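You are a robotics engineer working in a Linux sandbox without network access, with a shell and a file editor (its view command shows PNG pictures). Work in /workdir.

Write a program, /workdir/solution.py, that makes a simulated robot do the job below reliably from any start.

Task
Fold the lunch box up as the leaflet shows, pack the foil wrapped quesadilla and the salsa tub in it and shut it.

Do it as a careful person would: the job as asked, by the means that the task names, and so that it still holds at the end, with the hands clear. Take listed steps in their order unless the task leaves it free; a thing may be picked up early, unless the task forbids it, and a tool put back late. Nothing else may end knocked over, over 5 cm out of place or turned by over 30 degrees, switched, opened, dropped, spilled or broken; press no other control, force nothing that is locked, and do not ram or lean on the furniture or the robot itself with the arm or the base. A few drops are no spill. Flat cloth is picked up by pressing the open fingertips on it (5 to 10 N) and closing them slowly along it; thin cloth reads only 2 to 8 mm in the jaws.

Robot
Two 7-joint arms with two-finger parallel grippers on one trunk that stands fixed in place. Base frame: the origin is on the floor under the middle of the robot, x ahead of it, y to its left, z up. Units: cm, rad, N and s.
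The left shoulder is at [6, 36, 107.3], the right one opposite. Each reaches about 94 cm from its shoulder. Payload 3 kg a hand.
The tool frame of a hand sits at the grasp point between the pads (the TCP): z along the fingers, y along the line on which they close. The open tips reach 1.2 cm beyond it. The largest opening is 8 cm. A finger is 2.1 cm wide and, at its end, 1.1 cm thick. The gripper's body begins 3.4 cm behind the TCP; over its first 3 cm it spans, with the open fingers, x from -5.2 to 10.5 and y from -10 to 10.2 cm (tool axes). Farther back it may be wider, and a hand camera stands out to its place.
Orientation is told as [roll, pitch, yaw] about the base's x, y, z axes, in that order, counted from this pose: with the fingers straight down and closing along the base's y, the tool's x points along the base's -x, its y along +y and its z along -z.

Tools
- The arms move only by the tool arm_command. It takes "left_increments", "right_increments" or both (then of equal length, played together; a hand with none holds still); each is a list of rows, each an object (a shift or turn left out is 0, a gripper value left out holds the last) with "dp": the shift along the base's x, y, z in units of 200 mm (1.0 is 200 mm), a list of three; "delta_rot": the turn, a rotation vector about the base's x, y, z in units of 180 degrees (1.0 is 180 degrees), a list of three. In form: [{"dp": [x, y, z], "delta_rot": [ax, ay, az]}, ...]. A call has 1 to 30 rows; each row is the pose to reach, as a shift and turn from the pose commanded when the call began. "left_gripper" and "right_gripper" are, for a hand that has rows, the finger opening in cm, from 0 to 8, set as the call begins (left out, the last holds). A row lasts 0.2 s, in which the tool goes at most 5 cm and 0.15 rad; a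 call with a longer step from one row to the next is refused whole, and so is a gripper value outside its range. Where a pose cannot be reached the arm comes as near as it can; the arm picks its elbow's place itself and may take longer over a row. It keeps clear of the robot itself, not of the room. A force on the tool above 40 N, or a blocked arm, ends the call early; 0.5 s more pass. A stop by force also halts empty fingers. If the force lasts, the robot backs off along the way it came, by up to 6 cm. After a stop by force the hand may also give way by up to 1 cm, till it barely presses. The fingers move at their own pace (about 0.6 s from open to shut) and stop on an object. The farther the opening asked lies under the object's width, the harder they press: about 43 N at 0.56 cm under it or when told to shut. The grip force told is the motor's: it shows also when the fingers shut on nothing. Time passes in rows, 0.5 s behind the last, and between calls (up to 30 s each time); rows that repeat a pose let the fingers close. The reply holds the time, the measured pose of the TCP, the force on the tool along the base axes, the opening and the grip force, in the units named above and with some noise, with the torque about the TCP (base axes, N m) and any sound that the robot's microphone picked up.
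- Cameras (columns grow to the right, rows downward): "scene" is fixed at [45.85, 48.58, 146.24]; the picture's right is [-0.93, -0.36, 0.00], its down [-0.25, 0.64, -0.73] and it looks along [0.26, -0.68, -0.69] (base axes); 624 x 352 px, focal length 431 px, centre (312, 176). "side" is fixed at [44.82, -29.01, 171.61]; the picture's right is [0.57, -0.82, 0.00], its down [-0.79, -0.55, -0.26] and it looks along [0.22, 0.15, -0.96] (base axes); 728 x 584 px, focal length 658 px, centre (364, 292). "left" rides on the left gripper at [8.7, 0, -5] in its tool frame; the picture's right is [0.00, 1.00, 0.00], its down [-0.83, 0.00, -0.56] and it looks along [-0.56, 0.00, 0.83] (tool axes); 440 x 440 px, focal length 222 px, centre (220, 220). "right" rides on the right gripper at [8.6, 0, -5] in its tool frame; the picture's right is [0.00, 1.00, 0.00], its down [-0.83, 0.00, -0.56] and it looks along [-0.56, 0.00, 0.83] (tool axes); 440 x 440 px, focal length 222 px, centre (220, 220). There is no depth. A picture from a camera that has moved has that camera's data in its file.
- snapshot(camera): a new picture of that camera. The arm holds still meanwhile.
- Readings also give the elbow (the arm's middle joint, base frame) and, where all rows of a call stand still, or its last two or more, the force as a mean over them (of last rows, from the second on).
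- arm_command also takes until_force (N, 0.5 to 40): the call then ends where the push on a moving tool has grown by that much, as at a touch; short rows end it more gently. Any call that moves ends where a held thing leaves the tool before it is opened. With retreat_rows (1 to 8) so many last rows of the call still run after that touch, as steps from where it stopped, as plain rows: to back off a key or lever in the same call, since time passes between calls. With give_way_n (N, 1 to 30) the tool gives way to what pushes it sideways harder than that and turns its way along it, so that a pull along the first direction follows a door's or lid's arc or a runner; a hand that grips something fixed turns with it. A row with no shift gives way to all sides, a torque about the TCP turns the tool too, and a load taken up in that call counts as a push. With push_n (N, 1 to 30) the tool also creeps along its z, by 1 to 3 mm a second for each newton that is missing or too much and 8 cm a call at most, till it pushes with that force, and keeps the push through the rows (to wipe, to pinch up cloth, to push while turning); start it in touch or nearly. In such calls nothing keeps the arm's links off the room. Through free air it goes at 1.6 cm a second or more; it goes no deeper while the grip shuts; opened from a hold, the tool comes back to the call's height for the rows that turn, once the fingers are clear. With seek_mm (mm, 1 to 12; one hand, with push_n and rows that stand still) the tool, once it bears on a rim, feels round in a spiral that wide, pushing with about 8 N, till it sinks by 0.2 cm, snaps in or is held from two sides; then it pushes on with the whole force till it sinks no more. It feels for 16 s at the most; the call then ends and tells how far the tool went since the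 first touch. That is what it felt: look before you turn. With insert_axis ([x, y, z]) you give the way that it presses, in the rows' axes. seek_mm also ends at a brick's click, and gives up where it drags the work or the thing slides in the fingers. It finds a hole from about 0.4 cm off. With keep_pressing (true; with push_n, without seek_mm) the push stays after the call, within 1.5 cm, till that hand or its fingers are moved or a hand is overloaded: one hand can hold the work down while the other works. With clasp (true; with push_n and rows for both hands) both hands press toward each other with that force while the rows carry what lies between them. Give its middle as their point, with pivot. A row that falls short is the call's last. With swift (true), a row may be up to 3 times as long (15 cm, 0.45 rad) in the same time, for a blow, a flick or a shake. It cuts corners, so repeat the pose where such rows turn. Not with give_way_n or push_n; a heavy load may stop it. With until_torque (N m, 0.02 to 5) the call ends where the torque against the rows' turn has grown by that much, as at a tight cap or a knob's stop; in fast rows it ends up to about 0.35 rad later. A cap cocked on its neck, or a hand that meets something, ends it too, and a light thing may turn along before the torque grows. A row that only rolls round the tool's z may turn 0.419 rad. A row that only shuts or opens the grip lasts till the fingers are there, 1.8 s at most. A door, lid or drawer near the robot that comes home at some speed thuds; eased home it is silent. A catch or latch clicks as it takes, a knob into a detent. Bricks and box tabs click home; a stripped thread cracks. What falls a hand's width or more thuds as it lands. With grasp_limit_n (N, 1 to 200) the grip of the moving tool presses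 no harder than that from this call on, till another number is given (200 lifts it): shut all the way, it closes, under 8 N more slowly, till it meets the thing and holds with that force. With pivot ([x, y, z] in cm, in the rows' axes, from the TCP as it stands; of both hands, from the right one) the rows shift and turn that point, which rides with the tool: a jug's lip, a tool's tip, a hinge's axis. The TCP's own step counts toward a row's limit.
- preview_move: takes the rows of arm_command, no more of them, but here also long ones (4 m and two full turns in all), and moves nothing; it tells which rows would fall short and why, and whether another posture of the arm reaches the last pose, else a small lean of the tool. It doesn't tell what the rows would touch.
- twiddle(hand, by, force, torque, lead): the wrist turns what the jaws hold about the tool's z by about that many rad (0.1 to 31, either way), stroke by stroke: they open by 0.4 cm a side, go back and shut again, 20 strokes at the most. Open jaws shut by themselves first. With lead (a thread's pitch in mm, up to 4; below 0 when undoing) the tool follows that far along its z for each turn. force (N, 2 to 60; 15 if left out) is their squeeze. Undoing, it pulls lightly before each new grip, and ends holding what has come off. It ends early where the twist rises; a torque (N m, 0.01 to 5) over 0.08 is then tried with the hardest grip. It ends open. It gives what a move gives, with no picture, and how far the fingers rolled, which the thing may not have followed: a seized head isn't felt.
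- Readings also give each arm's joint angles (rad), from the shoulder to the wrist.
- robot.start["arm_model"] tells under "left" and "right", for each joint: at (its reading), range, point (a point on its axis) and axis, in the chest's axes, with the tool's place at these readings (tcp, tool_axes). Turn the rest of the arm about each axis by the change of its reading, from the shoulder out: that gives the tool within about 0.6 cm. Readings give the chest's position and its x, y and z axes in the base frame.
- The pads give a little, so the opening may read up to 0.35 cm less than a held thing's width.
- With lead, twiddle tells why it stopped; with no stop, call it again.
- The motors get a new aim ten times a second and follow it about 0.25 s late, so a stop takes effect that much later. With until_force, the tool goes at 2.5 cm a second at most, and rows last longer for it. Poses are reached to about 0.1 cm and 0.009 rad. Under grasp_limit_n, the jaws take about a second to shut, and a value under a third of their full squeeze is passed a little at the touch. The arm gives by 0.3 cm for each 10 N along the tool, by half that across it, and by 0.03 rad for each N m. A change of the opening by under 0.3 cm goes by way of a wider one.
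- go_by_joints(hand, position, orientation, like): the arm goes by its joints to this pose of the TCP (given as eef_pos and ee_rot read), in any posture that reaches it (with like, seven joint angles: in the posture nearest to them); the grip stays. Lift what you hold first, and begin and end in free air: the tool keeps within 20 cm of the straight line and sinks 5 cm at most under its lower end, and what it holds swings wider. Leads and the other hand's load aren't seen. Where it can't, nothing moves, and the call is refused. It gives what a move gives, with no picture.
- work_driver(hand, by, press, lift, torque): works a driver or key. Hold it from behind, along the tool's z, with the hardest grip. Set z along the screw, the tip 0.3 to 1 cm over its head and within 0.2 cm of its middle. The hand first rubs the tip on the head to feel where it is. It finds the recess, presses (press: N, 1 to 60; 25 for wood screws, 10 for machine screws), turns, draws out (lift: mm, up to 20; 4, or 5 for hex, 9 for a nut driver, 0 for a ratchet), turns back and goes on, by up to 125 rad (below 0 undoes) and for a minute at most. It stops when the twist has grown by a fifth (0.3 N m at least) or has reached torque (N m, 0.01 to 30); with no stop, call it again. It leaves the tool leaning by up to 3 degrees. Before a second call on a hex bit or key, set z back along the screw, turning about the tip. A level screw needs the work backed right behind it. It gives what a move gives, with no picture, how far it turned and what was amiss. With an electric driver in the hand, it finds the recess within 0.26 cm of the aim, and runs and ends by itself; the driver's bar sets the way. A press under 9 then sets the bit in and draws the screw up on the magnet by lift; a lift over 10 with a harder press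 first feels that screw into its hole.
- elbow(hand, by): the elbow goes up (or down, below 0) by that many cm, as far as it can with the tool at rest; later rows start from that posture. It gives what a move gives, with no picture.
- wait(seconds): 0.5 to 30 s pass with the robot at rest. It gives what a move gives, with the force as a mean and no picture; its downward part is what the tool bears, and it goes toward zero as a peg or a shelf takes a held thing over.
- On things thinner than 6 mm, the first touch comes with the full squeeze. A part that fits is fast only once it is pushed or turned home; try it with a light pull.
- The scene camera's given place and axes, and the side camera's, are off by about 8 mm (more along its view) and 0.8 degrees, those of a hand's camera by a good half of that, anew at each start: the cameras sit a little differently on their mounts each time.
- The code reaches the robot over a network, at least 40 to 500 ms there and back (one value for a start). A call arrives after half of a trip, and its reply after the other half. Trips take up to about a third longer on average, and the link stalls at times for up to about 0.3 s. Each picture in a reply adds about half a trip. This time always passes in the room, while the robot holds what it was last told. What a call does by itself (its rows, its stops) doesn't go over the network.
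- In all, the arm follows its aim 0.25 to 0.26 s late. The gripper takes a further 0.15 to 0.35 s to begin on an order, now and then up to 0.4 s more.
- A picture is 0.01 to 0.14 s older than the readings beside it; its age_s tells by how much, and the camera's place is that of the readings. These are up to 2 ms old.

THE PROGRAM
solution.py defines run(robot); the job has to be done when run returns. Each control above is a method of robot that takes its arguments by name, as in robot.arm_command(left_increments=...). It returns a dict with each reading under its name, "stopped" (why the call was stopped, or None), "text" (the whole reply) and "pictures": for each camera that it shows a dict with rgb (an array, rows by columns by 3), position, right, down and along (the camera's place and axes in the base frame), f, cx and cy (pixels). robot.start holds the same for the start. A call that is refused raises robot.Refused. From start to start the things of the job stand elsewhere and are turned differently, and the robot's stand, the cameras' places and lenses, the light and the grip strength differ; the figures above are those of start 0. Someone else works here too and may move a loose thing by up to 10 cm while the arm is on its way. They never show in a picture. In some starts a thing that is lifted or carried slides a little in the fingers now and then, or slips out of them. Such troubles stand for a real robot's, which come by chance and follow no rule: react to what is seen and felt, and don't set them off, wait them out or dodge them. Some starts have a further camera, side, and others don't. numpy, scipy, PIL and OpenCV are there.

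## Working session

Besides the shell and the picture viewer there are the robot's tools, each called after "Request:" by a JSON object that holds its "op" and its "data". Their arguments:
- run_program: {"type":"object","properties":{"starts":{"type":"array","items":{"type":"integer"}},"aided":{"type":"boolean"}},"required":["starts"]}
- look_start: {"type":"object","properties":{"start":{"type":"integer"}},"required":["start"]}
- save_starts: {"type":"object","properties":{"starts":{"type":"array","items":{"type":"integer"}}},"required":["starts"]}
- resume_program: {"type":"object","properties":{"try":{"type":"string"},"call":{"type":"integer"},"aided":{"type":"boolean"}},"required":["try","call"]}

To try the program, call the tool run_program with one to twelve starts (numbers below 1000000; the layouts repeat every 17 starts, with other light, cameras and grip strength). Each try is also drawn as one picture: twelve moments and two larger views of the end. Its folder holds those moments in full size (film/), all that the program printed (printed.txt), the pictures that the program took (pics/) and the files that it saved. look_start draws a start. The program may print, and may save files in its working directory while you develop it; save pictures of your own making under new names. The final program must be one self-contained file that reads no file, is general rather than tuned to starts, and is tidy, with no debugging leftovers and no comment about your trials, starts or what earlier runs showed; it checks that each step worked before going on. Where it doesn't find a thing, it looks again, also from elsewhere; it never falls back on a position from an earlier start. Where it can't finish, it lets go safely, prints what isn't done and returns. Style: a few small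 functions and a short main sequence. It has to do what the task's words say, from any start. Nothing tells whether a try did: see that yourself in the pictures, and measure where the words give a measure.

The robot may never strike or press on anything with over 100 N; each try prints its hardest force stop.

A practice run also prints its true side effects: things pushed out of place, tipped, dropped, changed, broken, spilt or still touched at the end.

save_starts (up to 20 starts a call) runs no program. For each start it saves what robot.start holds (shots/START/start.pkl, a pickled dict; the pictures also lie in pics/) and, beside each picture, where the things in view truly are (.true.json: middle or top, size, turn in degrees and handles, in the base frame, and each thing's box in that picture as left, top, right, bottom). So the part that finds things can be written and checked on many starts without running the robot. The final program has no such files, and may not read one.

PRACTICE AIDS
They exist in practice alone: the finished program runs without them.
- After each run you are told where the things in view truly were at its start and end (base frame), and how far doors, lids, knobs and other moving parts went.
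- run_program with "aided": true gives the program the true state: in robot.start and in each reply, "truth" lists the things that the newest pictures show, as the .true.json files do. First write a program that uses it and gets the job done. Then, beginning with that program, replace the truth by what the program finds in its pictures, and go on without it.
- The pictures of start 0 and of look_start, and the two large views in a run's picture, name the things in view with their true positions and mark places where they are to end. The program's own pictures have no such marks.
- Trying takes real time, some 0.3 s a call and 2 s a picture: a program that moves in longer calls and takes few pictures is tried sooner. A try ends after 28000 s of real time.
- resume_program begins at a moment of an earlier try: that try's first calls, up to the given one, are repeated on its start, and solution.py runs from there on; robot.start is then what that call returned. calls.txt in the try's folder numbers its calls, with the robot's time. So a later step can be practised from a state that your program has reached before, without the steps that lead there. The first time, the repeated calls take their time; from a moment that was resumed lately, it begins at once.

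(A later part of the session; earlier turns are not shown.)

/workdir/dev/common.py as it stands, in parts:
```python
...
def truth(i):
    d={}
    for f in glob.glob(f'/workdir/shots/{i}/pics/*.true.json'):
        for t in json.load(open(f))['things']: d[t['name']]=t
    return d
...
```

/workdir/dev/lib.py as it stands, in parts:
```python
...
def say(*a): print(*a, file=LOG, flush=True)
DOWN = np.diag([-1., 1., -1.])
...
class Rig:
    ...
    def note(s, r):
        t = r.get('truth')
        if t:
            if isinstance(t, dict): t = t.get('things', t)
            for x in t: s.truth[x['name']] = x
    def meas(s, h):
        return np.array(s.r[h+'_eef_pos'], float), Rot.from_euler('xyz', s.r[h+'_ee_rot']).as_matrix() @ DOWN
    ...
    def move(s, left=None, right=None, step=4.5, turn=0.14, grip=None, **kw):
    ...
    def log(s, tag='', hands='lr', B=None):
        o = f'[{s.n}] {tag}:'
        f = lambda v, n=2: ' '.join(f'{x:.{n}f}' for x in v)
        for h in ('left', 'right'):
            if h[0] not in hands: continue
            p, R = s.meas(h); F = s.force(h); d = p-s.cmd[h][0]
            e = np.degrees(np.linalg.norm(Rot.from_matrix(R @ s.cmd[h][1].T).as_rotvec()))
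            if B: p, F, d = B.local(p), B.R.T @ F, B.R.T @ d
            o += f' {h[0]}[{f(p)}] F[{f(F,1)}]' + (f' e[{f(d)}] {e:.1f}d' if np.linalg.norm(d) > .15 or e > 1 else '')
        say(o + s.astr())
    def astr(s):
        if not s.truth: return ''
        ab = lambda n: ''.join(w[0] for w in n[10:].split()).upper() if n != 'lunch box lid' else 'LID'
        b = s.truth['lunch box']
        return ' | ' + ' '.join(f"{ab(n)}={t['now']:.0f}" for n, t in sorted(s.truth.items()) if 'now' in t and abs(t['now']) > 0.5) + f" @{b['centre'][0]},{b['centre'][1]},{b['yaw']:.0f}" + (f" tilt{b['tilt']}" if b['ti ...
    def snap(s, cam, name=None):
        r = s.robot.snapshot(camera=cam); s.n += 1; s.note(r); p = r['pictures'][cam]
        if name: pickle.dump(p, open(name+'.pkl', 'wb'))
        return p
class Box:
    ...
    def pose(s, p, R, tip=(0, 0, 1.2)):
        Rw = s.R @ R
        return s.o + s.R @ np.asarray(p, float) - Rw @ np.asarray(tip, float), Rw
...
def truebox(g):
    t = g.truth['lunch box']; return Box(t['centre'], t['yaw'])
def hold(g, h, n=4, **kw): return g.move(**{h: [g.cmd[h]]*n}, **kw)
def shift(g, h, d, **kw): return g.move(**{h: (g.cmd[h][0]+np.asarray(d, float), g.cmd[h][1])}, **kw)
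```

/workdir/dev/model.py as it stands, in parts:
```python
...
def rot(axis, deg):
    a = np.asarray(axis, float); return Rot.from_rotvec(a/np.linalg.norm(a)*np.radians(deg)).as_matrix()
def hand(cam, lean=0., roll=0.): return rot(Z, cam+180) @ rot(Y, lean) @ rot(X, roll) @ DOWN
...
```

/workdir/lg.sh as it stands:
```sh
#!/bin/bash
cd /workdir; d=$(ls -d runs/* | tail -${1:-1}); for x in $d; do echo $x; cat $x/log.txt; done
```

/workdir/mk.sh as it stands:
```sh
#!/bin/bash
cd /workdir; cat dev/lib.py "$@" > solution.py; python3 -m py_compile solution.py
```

```bash
cd /workdir
tail -3 runs/014_start5/calls.txt; cat > dev/e2.py <<'E'
def run(robot):
    g = Rig(robot); B = truebox(g)
    L=hand(0,-20)
    g.move(right=B.pose([6,-8,10],hand(-90,-20)),grip=0); g.move(right=B.pose([6,-5.9,9],L),grip=3); g.move(right=B.pose([6,-5.8,2.8],L)); g.log('at',B=B)
    hold(g,'right',8,grip=0,grasp_limit_n=6); g.log('grip',B=B); say(g.r['right_finger_gap'],g.r['right_grasp_force'])
    for k in range(3):
        shift(g,'right',B.R@[0.3,0,0],step=0.1); g.log('slide',B=B); say(g.r['right_grasp_force'])
    for k in range(3):
        shift(g,'right',B.R@[-0.3,0,0],step=0.1); g.log('slide',B=B); say(g.r['right_grasp_force'])
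    hold(g,'right',4,grip=3); shift(g,'right',[0,0,8]); g.move(right=B.pose([20,-5,15],L))
    # pinch and roll on the left inner wall
    shift(g,'left',[0,0,10]); g.move(left=B.pose([-20,0,20],hand(-90,0)),grip=0); B=truebox(g)
    R0=rot(Y,2.2)@hand(-90,0); 
    for k in (1,-1):
        if (R0@Y*k)[0]<0: Ti=np.array([0,k*4.55,1.2])
    g.move(right=B.pose([19.06+0.4-8.55,0,3],R0,Ti),grip=8); g.move(right=B.pose([19.06+0.4-8.55,0,0.6],R0,Ti)); 
    hold(g,'right',8,push_n=20); g.log('pressed','r',B=B); say(g.r['right_wrist_torque'])
    hold(g,'right',8,grip=0,grasp_limit_n=8,push_n=20); g.log('pinched','r',B=B); say(g.r['right_wrist_torque'],g.r['right_finger_gap'],g.r['right_grasp_force'])
    for k in range(4):
        p,R=g.cmd['right']; gap=g.r['right_finger_gap']; T=Ti.copy(); T[1]=np.sign(Ti[1])*(gap/2+1.1)
        q=p+R@T; R1=rot(B.R@Y,-4)@R
        g.move(right=(q-R1@T,R1),turn=0.015,push_n=20); g.log('roll','r',B=B); say(g.r['right_wrist_torque'],g.r['right_finger_gap'],g.r['right_grasp_force'])
    g.snap('scene')
E
sed -i 's/R0=rot(Y,2.2)/R0=rot(Y,2.0)/' dev/e2.py; ./mk.sh dev/e2.py
```

```text
54 122.8 s arm_command
55 133.4 s wait
56 133.4 s snapshot
```

Request:
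{"op": "resume_program", "data": {"try": "runs/014_start5", "call": 54, "aided": true}}

```text
start 5: the program ran to its end; ended at 170 s after 24 calls; force stops 0; side effects: lunch right side is still touched; lunch right inner is still touched; picture: runs/015_start5/film.png
truly, at the start (base frame, cm): lunch box middle [50.2, -5.8, 74.1], turned -100.0 degrees; foil wrapped quesadilla middle [52.9, -38.5, 74.8], turned -56.0 degrees; lunch box inside top [50.6, -5.8, 74.3], turned -100.0 degrees; salsa tub middle [71.7, -26.1, 75.0], turned -157.0 degrees; lunch box left front ear middle [44.5, 5.7, 74.1], turned to -0.0 degrees (shut 90.0, open 0.0); lunch box front wall middle [42.5, -4.4, 74.1], turned to 0.0 degrees (shut 90.0, open 0.0); lunch box left outer wall middle [52.1, 5.0, 74.1], turned to -0.0 degrees (shut 90.0, open 0.0); lunch box left wall top middle [52.6, 7.8, 74.1], turned to 0.0 degrees (shut 90.0, open 0.0); lunch box left inner wall middle [53.1, 10.6, 74.1], turned to 0.0 degrees (shut 90.0, open 0.0); white lid middle [48.0, 21.2, 75.2], turned 90.0 degrees; lunch box right inner wall middle [47.2, -22.1, 74.1], turned to 0.0 degrees (shut 90.0, open 0.0); lunch box right wall top middle [47.7, -19.3, 74.1], turned to 0.0 degrees (shut 90.0, open 0.0); lunch box left back ear middle [59.6, 3.0, 74.1], turned to 0.0 degrees (shut 90.0, open 0.0); lunch box right front ear middle [40.8, -14.5, 74.1], turned to -0.0 degrees (shut 90.0, open 0.0); green lid middle [56.8, 21.2, 75.2], turned 90.0 degrees; lunch box right outer wall middle [48.3, -16.5, 74.1], turned to -0.0 degrees (shut 90.0, open 0.0)
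truly, at the end (base frame, cm): lunch box middle [47.4, -6.5, 74.2], turned -98.0 degrees; foil wrapped quesadilla middle [52.9, -38.5, 74.8], turned -56.0 degrees; lunch box inside top [47.8, -6.5, 74.3], turned -98.0 degrees; salsa tub middle [71.7, -26.1, 75.0], turned -157.0 degrees; lunch box right inner wall middle [45.1, -22.7, 75.2], turned to 11.5 degrees (shut 90.0, open 0.0); lunch box right wall top middle [45.5, -20.1, 74.2], turned to 11.3 degrees (shut 90.0, open 0.0); lunch box right outer wall middle [45.9, -17.3, 74.1], turned to -0.1 degrees (shut 90.0, open 0.0); lunch box right front ear middle [40.3, -15.8, 76.5], turned to 0.4 degrees (shut 90.0, open 0.0); lunch box right back ear middle [53.5, -17.7, 74.2], turned to 0.0 degrees (shut 90.0, open 0.0); lunch box front wall middle [41.7, -5.7, 76.6], turned to 79.4 degrees (shut 90.0, open 0.0); lunch box right lid wing middle [61.5, -17.6, 74.2], turned to 0.0 degrees (shut 90.0, open 0.0); lunch box back wall middle [55.1, -7.6, 74.2], turned to 0.0 degrees (shut 90.0, open 0.0); lunch box left inner wall middle [49.7, 10.0, 74.2], turned to -0.0 degrees (shut 90.0, open 0.0); white lid middle [48.0, 21.2, 75.2], turned 90.0 degrees; lunch box left front ear middle [43.1, 4.5, 76.5], turned to -1.2 degrees (shut 90.0, open 0.0); lunch box left wall top middle [49.3, 7.2, 74.2], turned to -0.0 degrees (shut 90.0, open 0.0)
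truly, parts that move: lunch box left front ear turns from 90 (shut) to 0 (open) degrees: -0 at the start, -3 to -0 on the way, -1.2 at the end; lunch box front wall turns from 90 (shut) to 0 (open) degrees: 0 at the start, 0 to 135.9 on the way, 79.4 at the end; lunch box left outer wall turns from 90 (shut) to 0 (open) degrees: -0 at the start, -0 to 0.1 on the way, 0.1 at the end; lunch box left wall top turns from 90 (shut) to 0 (open) degrees: 0 at the start, 0 to 0 on the way, -0 at the end; lunch box left inner wall turns from 90 (shut) to 0 (open) degrees: 0 at the start, 0 to 0 on the way, -0 at the end; lunch box right inner wall turns from 90 (shut) to 0 (open) degrees: 0 at the start, 0 to 11.5 on the way, 11.5 at the end; lunch box right wall top turns from 90 (shut) to 0 (open) degrees: 0 at the start, 0 to 11.3 on the way, 11.3 at the end; lunch box left back ear turns from 90 (shut) to 0 (open) degrees: 0 at the start, 0 to 0.1 on the way, 0.1 at the end
```

```bash
cd /workdir; ./lg.sh
```

```text
runs/015_start5
[3] at: l[-3.99 -0.15 1.84] F[0.7 1.1 19.3] r[6.49 -5.84 3.86] F[-0.7 1.3 1.1] | FW=79 LFE=-1 RFE=-1 @47.7,-6.1,-97
[4] grip: l[-3.99 -0.17 1.84] F[-0.6 -0.2 19.2] r[6.45 -5.72 3.97] F[-2.0 3.2 2.1] | FW=88 LFE=-1 RFE=-1 @47.5,-6.1,-98
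0.33 8.4
[5] slide: l[-3.99 -0.17 1.84] F[-0.6 -1.0 19.3] r[6.45 -5.72 3.97] F[-7.4 2.7 0.9] e[-0.26 0.08 0.04] 0.7d | FW=88 LFE=-1 RFE=-1 @47.5,-6.1,-98
8.3
[6] slide: l[-3.97 -0.16 1.84] F[0.7 0.1 19.9] r[6.69 -5.74 3.95] F[-7.0 4.5 -0.3] e[-0.32 0.06 0.02] 0.8d | FW=88 LFE=-1 RFE=-1 @47.4,-6.2,-98
7.7
[7] slide: l[-3.98 -0.17 1.84] F[-0.9 0.3 19.6] r[6.98 -5.75 3.98] F[-5.7 2.1 1.5] e[-0.33 0.05 0.05] 0.6d | FW=88 LFE=-1 @47.4,-6.3,-98
5.2
[8] slide: l[-3.97 -0.16 1.84] F[0.4 -0.6 19.1] r[6.99 -5.71 3.98] F[0.2 0.6 2.5] | FW=88 LFE=-1 @47.4,-6.3,-98
5.5
[9] slide: l[-3.98 -0.17 1.84] F[-0.7 -1.3 19.4] r[6.88 -5.75 3.96] F[4.9 2.0 1.4] e[0.17 0.05 0.03] 0.7d | FW=88 LFE=-1 @47.4,-6.3,-98
5.3
[10] slide: l[-3.99 -0.16 1.84] F[-0.7 0.8 19.0] r[6.64 -5.76 3.96] F[5.1 1.1 0.4] e[0.23 0.04 0.03] 0.7d | FW=89 LFE=-1 @47.3,-6.2,-98
5.5
[18] pressed: r[15.41 -0.02 1.34] F[0.4 -5.1 21.1] | FW=79 LFE=-1 @47.3,-6.2,-98
[-0.02, 0.08, 0.05]
[19] pinched: r[15.52 -0.01 1.35] F[3.1 -5.7 18.1] | FW=79 LFE=-1 @47.4,-6.5,-98
[0.02, 0.1, 0.04] 7.56 7.0
[20] roll: r[15.46 0.03 1.50] F[6.1 -3.9 20.2] | FW=79 LFE=-1 RIW=2 RWT=2 @47.4,-6.5,-98
[0.8, -0.02, 0.06] 7.55 6.4
[21] roll: r[15.35 0.03 1.82] F[2.8 -1.9 19.7] | FW=79 LFE=-1 RIW=5 RWT=5 @47.4,-6.5,-98
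[0.8, -0.09, 0.06] 7.47 6.8
[22] roll: r[15.21 0.05 2.07] F[3.8 -5.7 20.6] | FW=79 LFE=-1 RIW=8 RWT=8 @47.4,-6.5,-98
[0.91, -0.01, 0.06] 7.44 7.7
[23] roll: r[15.02 0.04 2.35] F[4.0 -5.3 22.5] | FW=79 LFE=-1 RIW=12 RWT=11 @47.4,-6.5,-98
[0.87, -0.06, 0.08] 7.37 7.2
```

```bash
cd /workdir
python3 - <<'E'
s=open('dev/lib.py').read()
s=s.replace("            for x in t: s.truth[x['name']] = x","            for x in t: s.truth[x['name']] = x\n            s.fresh = {x['name'] for x in t}")
s=s.replace("""f"{ab(n)}={t['now']:.0f}" for""","""f"{ab(n)}={t['now']:.0f}{'' if n in s.fresh else '?'}" for""")
s=s.replace("""o += f' {h[0]}[{f(p)}] F[{f(F,1)}]'""","""o += f' {h[0]}[{f(p)}] F[{f(F,1)}] g{s.r[h+"_finger_gap"]:.2f}'""")
s+='''
def sind(a): return np.sin(np.radians(a))
def cosd(a): return np.cos(np.radians(a))
class Crease:
    """2-D frame across a crease: s outward along the table, w up."""
    def __init__(s, B, at, out, cam):
        s.B = B; s.at = np.array([at[0], at[1], 0.]); s.e = np.array([out[0], out[1], 0.]); s.R0 = hand(cam)
        s.k = np.sign(s.R0[:, 1] @ s.e)
    def pose(s, x, w, tilt, side=0., depth=1.2):
        """the tool point (side outward, depth along the fingers) at (x, w); tilt>0: wrist leans inward"""
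        return s.B.pose(s.at+s.e*x+Z*w, rot(np.cross(s.e, Z), tilt) @ s.R0, (0, s.k*side, depth))
DN = [0, 0, -1]
'''
open('dev/lib.py','w').write(s)
E
cat > dev/e4.py <<'E'
def stroke(g, h, C, r, a0, top, N=10, P=20):
    """press with the inner finger, pinch the edge, roll"""
    x0 = r*cosd(a0)+0.4
    g.move(**{h: C.pose(x0, 4, 2, 4)}, grip=8)
    g.move(**{h: C.pose(x0, 0.45, 2, 4)}, step=1.5)
    hold(g, h, 8, push_n=P, insert_axis=DN); g.log('pressed', h[0], B=C.B)
    hold(g, h, 8, grip=0, grasp_limit_n=N, push_n=P, insert_axis=DN); g.log('pinched', h[0], B=C.B)
    gap = g.r[h+'_finger_gap']; d = gap-r*cosd(a0); up = r*sind(a0)
    p, R = g.cmd[h]; q = p+R @ np.array([0, -C.k*(gap/2+1.1), 1.2]); ax = C.B.R @ np.cross(C.e, Z)
    path = []
    for f in np.linspace(2, top, 25):
        gp = d*cosd(f)+np.sqrt(r*r-min(r*0.8, (d+1.1)*sind(f-2)+up)**2)
        R1 = rot(ax, f-2) @ R; path.append((q-R1 @ np.array([0, -C.k*(gp/2+1.1), 1.2]), R1))
    g.move(**{h: path}, push_n=P, insert_axis=DN); g.log('rolled', h[0], B=C.B)
def run(robot):
    g = Rig(robot); B = truebox(g)
    g.move(left=(np.array([45, 25, 100.]), DOWN))
    C = Crease(B, (3, -5.27), (0, -1), 0); h='right'
    g.move(right=C.pose(5, 15, 0, 4), grip=8)
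    stroke(g, h, C, 4.93, 0, 37)
    p, R = g.cmd[h]; g.move(right=[(p+Z*0.5, R)]*3+[(p+Z*3, R)], grip=8); g.log('released', 'r', B=B)
    B = truebox(g); C = Crease(B, (3, -5.27), (0, -1), 0)
    stroke(g, h, C, 4.93, 28, 20)
    hold(g, h, 5, grip=0, grasp_limit_n=30); g.log('gripped', 'r', B=B)
    g.snap('scene')
E
./mk.sh dev/e4.py
```

```text
(no output)
```

Request:
{"op": "run_program", "data": {"starts": [5], "aided": true}}

```text
start 5: the program ran to its end; ended at 34 s after 15 calls; force stops 5, the hardest at 44 N; side effects: lunch is still touched; picture: runs/016_start5/film.png
truly, at the start (base frame, cm): lunch box middle [50.2, -5.8, 74.1], turned -100.0 degrees; foil wrapped quesadilla middle [52.9, -38.5, 74.8], turned -56.0 degrees; lunch box inside top [50.6, -5.8, 74.3], turned -100.0 degrees; salsa tub middle [71.7, -26.1, 75.0], turned -157.0 degrees; lunch box left front ear middle [44.5, 5.7, 74.1], turned to -0.0 degrees (shut 90.0, open 0.0); lunch box front wall middle [42.5, -4.4, 74.1], turned to 0.0 degrees (shut 90.0, open 0.0); lunch box left outer wall middle [52.1, 5.0, 74.1], turned to -0.0 degrees (shut 90.0, open 0.0); lunch box left wall top middle [52.6, 7.8, 74.1], turned to 0.0 degrees (shut 90.0, open 0.0); lunch box left inner wall middle [53.1, 10.6, 74.1], turned to 0.0 degrees (shut 90.0, open 0.0); white lid middle [48.0, 21.2, 75.2], turned 90.0 degrees; lunch box right inner wall middle [47.2, -22.1, 74.1], turned to 0.0 degrees (shut 90.0, open 0.0); lunch box right wall top middle [47.7, -19.3, 74.1], turned to 0.0 degrees (shut 90.0, open 0.0); lunch box left back ear middle [59.6, 3.0, 74.1], turned to 0.0 degrees (shut 90.0, open 0.0); lunch box right front ear middle [40.8, -14.5, 74.1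], turned to -0.0 degrees (shut 90.0, open 0.0); green lid middle [56.8, 21.2, 75.2], turned 90.0 degrees; lunch box right outer wall middle [48.3, -16.5, 74.1], turned to -0.0 degrees (shut 90.0, open 0.0)
truly, at the end (base frame, cm): lunch box middle [48.5, -4.8, 74.1], turned -102.0 degrees; foil wrapped quesadilla middle [52.9, -38.5, 74.8], turned -56.0 degrees; lunch box inside top [48.9, -4.9, 74.3], turned -102.0 degrees; salsa tub middle [71.7, -26.1, 75.0], turned -157.0 degrees; lunch box front wall middle [40.9, -3.2, 74.2], turned to 1.0 degrees (shut 90.0, open 0.0); lunch box right outer wall middle [46.2, -15.5, 74.2], turned to 0.5 degrees (shut 90.0, open 0.0); lunch box right front ear middle [38.9, -13.3, 74.2], turned to 0.0 degrees (shut 90.0, open 0.0); lunch box right wall top middle [45.6, -18.3, 74.2], turned to 0.0 degrees (shut 90.0, open 0.0); lunch box back wall middle [56.1, -6.4, 74.2], turned to 0.1 degrees (shut 90.0, open 0.0); lunch box right back ear middle [53.9, -16.4, 74.2], turned to 0.1 degrees (shut 90.0, open 0.0); lunch box right inner wall middle [45.1, -21.1, 74.2], turned to 0.0 degrees (shut 90.0, open 0.0); lunch box left front ear middle [43.1, 6.8, 74.2], turned to 0.4 degrees (shut 90.0, open 0.0); lunch box left outer wall middle [50.7, 5.8, 74.2], turned to 0.2 degrees (shut 90.0, open 0.0); lunch box left back ear middle [58.1, 3.6, 74.2], turned to 0.5 degrees (shut 90.0, open 0.0); lunch box left wall top middle [51.3, 8.7, 74.2], turned to -0.1 degrees (shut 90.0, open 0.0); lunch box lid middle [63.6, -8.0, 74.2], turned to 0.2 degrees (shut 90.0, open 0.0)
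truly, parts that move: lunch box left front ear turns from 90 (shut) to 0 (open) degrees: -0 at the start, -0 to 0.4 on the way, 0.4 at the end; lunch box front wall turns from 90 (shut) to 0 (open) degrees: 0 at the start, 0 to 1.2 on the way, 1 at the end; lunch box left outer wall turns from 90 (shut) to 0 (open) degrees: -0 at the start, -0 to 0.4 on the way, 0.2 at the end; lunch box left wall top turns from 90 (shut) to 0 (open) degrees: 0 at the start, -0.1 to 0 on the way, -0.1 at the end; lunch box left inner wall turns from 90 (shut) to 0 (open) degrees: 0 at the start, -0.1 to 0 on the way, -0.1 at the end; lunch box right inner wall turns from 90 (shut) to 0 (open) degrees: 0 at the start, 0 to 0 on the way, 0 at the end; lunch box right wall top turns from 90 (shut) to 0 (open) degrees: 0 at the start, 0 to 0 on the way, 0 at the end; lunch box left back ear turns from 90 (shut) to 0 (open) degrees: 0 at the start, 0 to 0.6 on the way, 0.5 at the end
```

```bash
cd /workdir; ./lg.sh
```

```text
runs/016_start5
[5] pressed: r[3.11 -6.51 1.49] F[6.4 -4.7 20.7] g7.92 |  @50.2,-5.8,-100
   STOP stopped in row 1 (right hand): the force on the tool passed its limit at 40
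[6] pinched: r[3.09 -6.14 1.52] F[0.3 -0.4 1.1] g4.87 | ROW=1 @49.4,-5.5,-101
[7] rolled: r[2.96 -4.77 3.05] F[3.6 -7.1 24.2] g4.66 | ROW=1 @49.5,-5.4,-101
   STOP stopped in row 3 (right hand): the force on the tool passed its limit at 44
[8] released: r[2.83 -4.75 3.82] F[0.2 -5.7 19.2] g7.67 | FW=1 @50.5,-5.5,-100
   STOP stopped in row 2 (right hand): the force on the tool passed its limit at 40
[11] pressed: r[3.05 -5.96 1.52] F[5.2 -2.5 19.7] g7.58 | FW=1 @51.0,-5.6,-100
   STOP stopped in row 1 (right hand): the force on the tool passed its limit at 40
[12] pinched: r[2.89 -5.65 1.53] F[-0.6 -0.5 0.7] g0.61 | FW=1 LBE=1 @48.6,-4.9,-102
[13] rolled: r[2.89 -5.16 1.67] F[2.4 -1.7 18.9] g0.46 | FW=1 LBE=1 @48.7,-4.9,-102
   STOP stopped in row 2 (right hand): the force on the tool passed its limit at 40
[14] gripped: r[2.86 -5.13 1.75] F[-0.6 -0.8 3.9] g0.01 | FW=1 @48.5,-4.8,-102
```

```bash
cd /workdir; ls; cat dev/lib.py; cat dev/e4.py; cat mk.sh lg.sh
```

```text
__pycache__
dev
lg.sh
mk.sh
pics
runs
shots
solution.py
start0
import numpy as np, cv2, pickle
from scipy.spatial.transform import Rotation as Rot
np.set_printoptions(precision=2, suppress=True, linewidth=200)
LOG = open('log.txt', 'w')
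def say(*a): print(*a, file=LOG, flush=True)
DOWN = np.diag([-1., 1., -1.])
def rot(axis, deg):
    a = np.asarray(axis, float); return Rot.from_rotvec(a/np.linalg.norm(a)*np.radians(deg)).as_matrix()
X, Y, Z = np.eye(3)
class Rig:
    def __init__(s, robot):
        s.robot = robot; s.r = robot.start; s.cmd = {}; s.n = 0; s.truth = {}
        for h in ('left', 'right'): s.cmd[h] = s.meas(h)
        s.note(s.r)
    def note(s, r):
        t = r.get('truth')
        if t:
            if isinstance(t, dict): t = t.get('things', t)
            for x in t: s.truth[x['name']] = x
            s.fresh = {x['name'] for x in t}
    def meas(s, h):
        return np.array(s.r[h+'_eef_pos'], float), Rot.from_euler('xyz', s.r[h+'_ee_rot']).as_matrix() @ DOWN
    def force(s, h): return np.array(s.r[h+'_contact_force'])
    def rows(s, paths, step=4.5, turn=0.14):
        hands = list(paths); n = max(len(p) for p in paths.values())
        cur = {h: s.cmd[h] for h in hands}; out = {h: [] for h in hands}
        for i in range(n):
            nxt = {h: paths[h][min(i, len(paths[h])-1)] for h in hands}
            rv = {h: Rot.from_matrix(nxt[h][1] @ cur[h][1].T).as_rotvec() for h in hands}
            k = int(np.ceil(max(1, *[max(np.linalg.norm(nxt[h][0]-cur[h][0])/step, np.linalg.norm(rv[h])/turn) for h in hands])))
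            for j in range(1, k+1):
                for h in hands:
                    out[h].append((cur[h][0]+(nxt[h][0]-cur[h][0])*j/k, Rot.from_rotvec(rv[h]*j/k).as_matrix() @ cur[h][1]))
            cur = nxt
        return out
    def move(s, left=None, right=None, step=4.5, turn=0.14, grip=None, **kw):
        paths = {h: ([p] if isinstance(p, tuple) else p) for h, p in (('left', left), ('right', right)) if p is not None}
        rows = s.rows(paths, step, turn); n = len(next(iter(rows.values())))
        for i in range(0, n, 30):
            a = dict(kw)
            for h in rows:
                p0, R0 = s.cmd[h]
                a[h+'_increments'] = [dict(dp=((p-p0)/20).tolist(), delta_rot=(Rot.from_matrix(R @ R0.T).as_rotvec()/np.pi).tolist()) for p, R in rows[h][i:i+30]]
                if grip is not None and i == 0:
                    g = grip.get(h) if isinstance(grip, dict) else grip
                    if g is not None: a[h+'_gripper'] = g
            s.r = s.robot.arm_command(**a); s.n += 1; s.note(s.r)
            for h in rows: s.cmd[h] = rows[h][i:i+30][-1]
            extra = [l for l in s.r['text'].split('\n') if ':' not in l[:22] and not l.startswith(('left_', 'right_', 'stops so far')) and 'joints allow' not in l and l]
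            if extra and not s.r['stopped']: say('   NOTE', ' '.join(extra)[:400])
            for h in ('left', 'right'):
                off = np.linalg.norm(s.meas(h)[0]-s.cmd[h][0])
                if s.r['stopped'] or (h in rows and ('push_n' in kw or 'give_way_n' in kw or extra)):
                    if h in rows and extra and not s.r['stopped']: say('   short by', s.meas(h)[0]-s.cmd[h][0])
                    s.cmd[h] = s.meas(h)
            if s.r['stopped']:
                say('   STOP', s.r['stopped'][:75]); return False
        return True
    def log(s, tag='', hands='lr', B=None):
        o = f'[{s.n}] {tag}:'
        f = lambda v, n=2: ' '.join(f'{x:.{n}f}' for x in v)
        for h in ('left', 'right'):
            if h[0] not in hands: continue
            p, R = s.meas(h); F = s.force(h); d = p-s.cmd[h][0]
            e = np.degrees(np.linalg.norm(Rot.from_matrix(R @ s.cmd[h][1].T).as_rotvec()))
            if B: p, F, d = B.local(p), B.R.T @ F, B.R.T @ d
            o += f' {h[0]}[{f(p)}] F[{f(F,1)}] g{s.r[h+"_finger_gap"]:.2f}' + (f' e[{f(d)}] {e:.1f}d' if np.linalg.norm(d) > .15 or e > 1 else '')
        say(o + s.astr())
    def astr(s):
        if not s.truth: return ''
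        ab = lambda n: ''.join(w[0] for w in n[10:].split()).upper() if n != 'lunch box lid' else 'LID'
        b = s.truth['lunch box']
        return ' | ' + ' '.join(f"{ab(n)}={t['now']:.0f}{'' if n in s.fresh else '?'}" for n, t in sorted(s.truth.items()) if 'now' in t and abs(t['now']) > 0.5) + f" @{b['centre'][0]},{b['centre'][1]},{b['yaw']:.0f}" + (f" tilt{b['tilt']}" if b['tilt'] else '')
    def snap(s, cam, name=None):
        r = s.robot.snapshot(camera=cam); s.n += 1; s.note(r); p = r['pictures'][cam]
        if name: pickle.dump(p, open(name+'.pkl', 'wb'))
        return p
class Box:
    def __init__(s, c, yaw, z=74.0):
        s.o = np.array([c[0], c[1], z]); s.R = rot(Z, yaw); s.yaw = yaw
    def pose(s, p, R, tip=(0, 0, 1.2)):
        Rw = s.R @ R
        return s.o + s.R @ np.asarray(p, float) - Rw @ np.asarray(tip, float), Rw
    def local(s, p): return s.R.T @ (np.asarray(p) - s.o)
def hand(cam, lean=0., roll=0.):
    """box-frame orientation; cam: azimuth (deg) of the camera side; lean>0: wrist leans away from the camera side"""
    return rot(Z, cam+180) @ rot(Y, lean) @ rot(X, roll) @ DOWN
def truebox(g):
    t = g.truth['lunch box']; return Box(t['centre'], t['yaw'])
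def hold(g, h, n=4, **kw): return g.move(**{h: [g.cmd[h]]*n}, **kw)
def shift(g, h, d, **kw): return g.move(**{h: (g.cmd[h][0]+np.asarray(d, float), g.cmd[h][1])}, **kw)

def sind(a): return np.sin(np.radians(a))
def cosd(a): return np.cos(np.radians(a))
class Crease:
    """2-D frame across a crease: s outward along the table, w up."""
    def __init__(s, B, at, out, cam):
        s.B = B; s.at = np.array([at[0], at[1], 0.]); s.e = np.array([out[0], out[1], 0.]); s.R0 = hand(cam)
        s.k = np.sign(s.R0[:, 1] @ s.e)
    def pose(s, x, w, tilt, side=0., depth=1.2):
        """the tool point (side outward, depth along the fingers) at (x, w); tilt>0: wrist leans inward"""
        return s.B.pose(s.at+s.e*x+Z*w, rot(np.cross(s.e, Z), tilt) @ s.R0, (0, s.k*side, depth))
DN = [0, 0, -1]
def stroke(g, h, C, r, a0, top, N=10, P=20):
    """press with the inner finger, pinch the edge, roll"""
    x0 = r*cosd(a0)+0.4
    g.move(**{h: C.pose(x0, 4, 2, 4)}, grip=8)
    g.move(**{h: C.pose(x0, 0.45, 2, 4)}, step=1.5)
    hold(g, h, 8, push_n=P, insert_axis=DN); g.log('pressed', h[0], B=C.B)
    hold(g, h, 8, grip=0, grasp_limit_n=N, push_n=P, insert_axis=DN); g.log('pinched', h[0], B=C.B)
    gap = g.r[h+'_finger_gap']; d = gap-r*cosd(a0); up = r*sind(a0)
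    p, R = g.cmd[h]; q = p+R @ np.array([0, -C.k*(gap/2+1.1), 1.2]); ax = C.B.R @ np.cross(C.e, Z)
    path = []
    for f in np.linspace(2, top, 25):
        gp = d*cosd(f)+np.sqrt(r*r-min(r*0.8, (d+1.1)*sind(f-2)+up)**2)
        R1 = rot(ax, f-2) @ R; path.append((q-R1 @ np.array([0, -C.k*(gp/2+1.1), 1.2]), R1))
    g.move(**{h: path}, push_n=P, insert_axis=DN); g.log('rolled', h[0], B=C.B)
def run(robot):
    g = Rig(robot); B = truebox(g)
    g.move(left=(np.array([45, 25, 100.]), DOWN))
    C = Crease(B, (3, -5.27), (0, -1), 0); h='right'
    g.move(right=C.pose(5, 15, 0, 4), grip=8)
    stroke(g, h, C, 4.93, 0, 37)
    p, R = g.cmd[h]; g.move(right=[(p+Z*0.5, R)]*3+[(p+Z*3, R)], grip=8); g.log('released', 'r', B=B)
    B = truebox(g); C = Crease(B, (3, -5.27), (0, -1), 0)
    stroke(g, h, C, 4.93, 28, 20)
    hold(g, h, 5, grip=0, grasp_limit_n=30); g.log('gripped', 'r', B=B)
    g.snap('scene')
#!/bin/bash
cd /workdir; cat dev/lib.py "$@" > solution.py; python3 -m py_compile solution.py
#!/bin/bash
cd /workdir; d=$(ls -d runs/* | tail -${1:-1}); for x in $d; do echo $x; cat $x/log.txt; done
```

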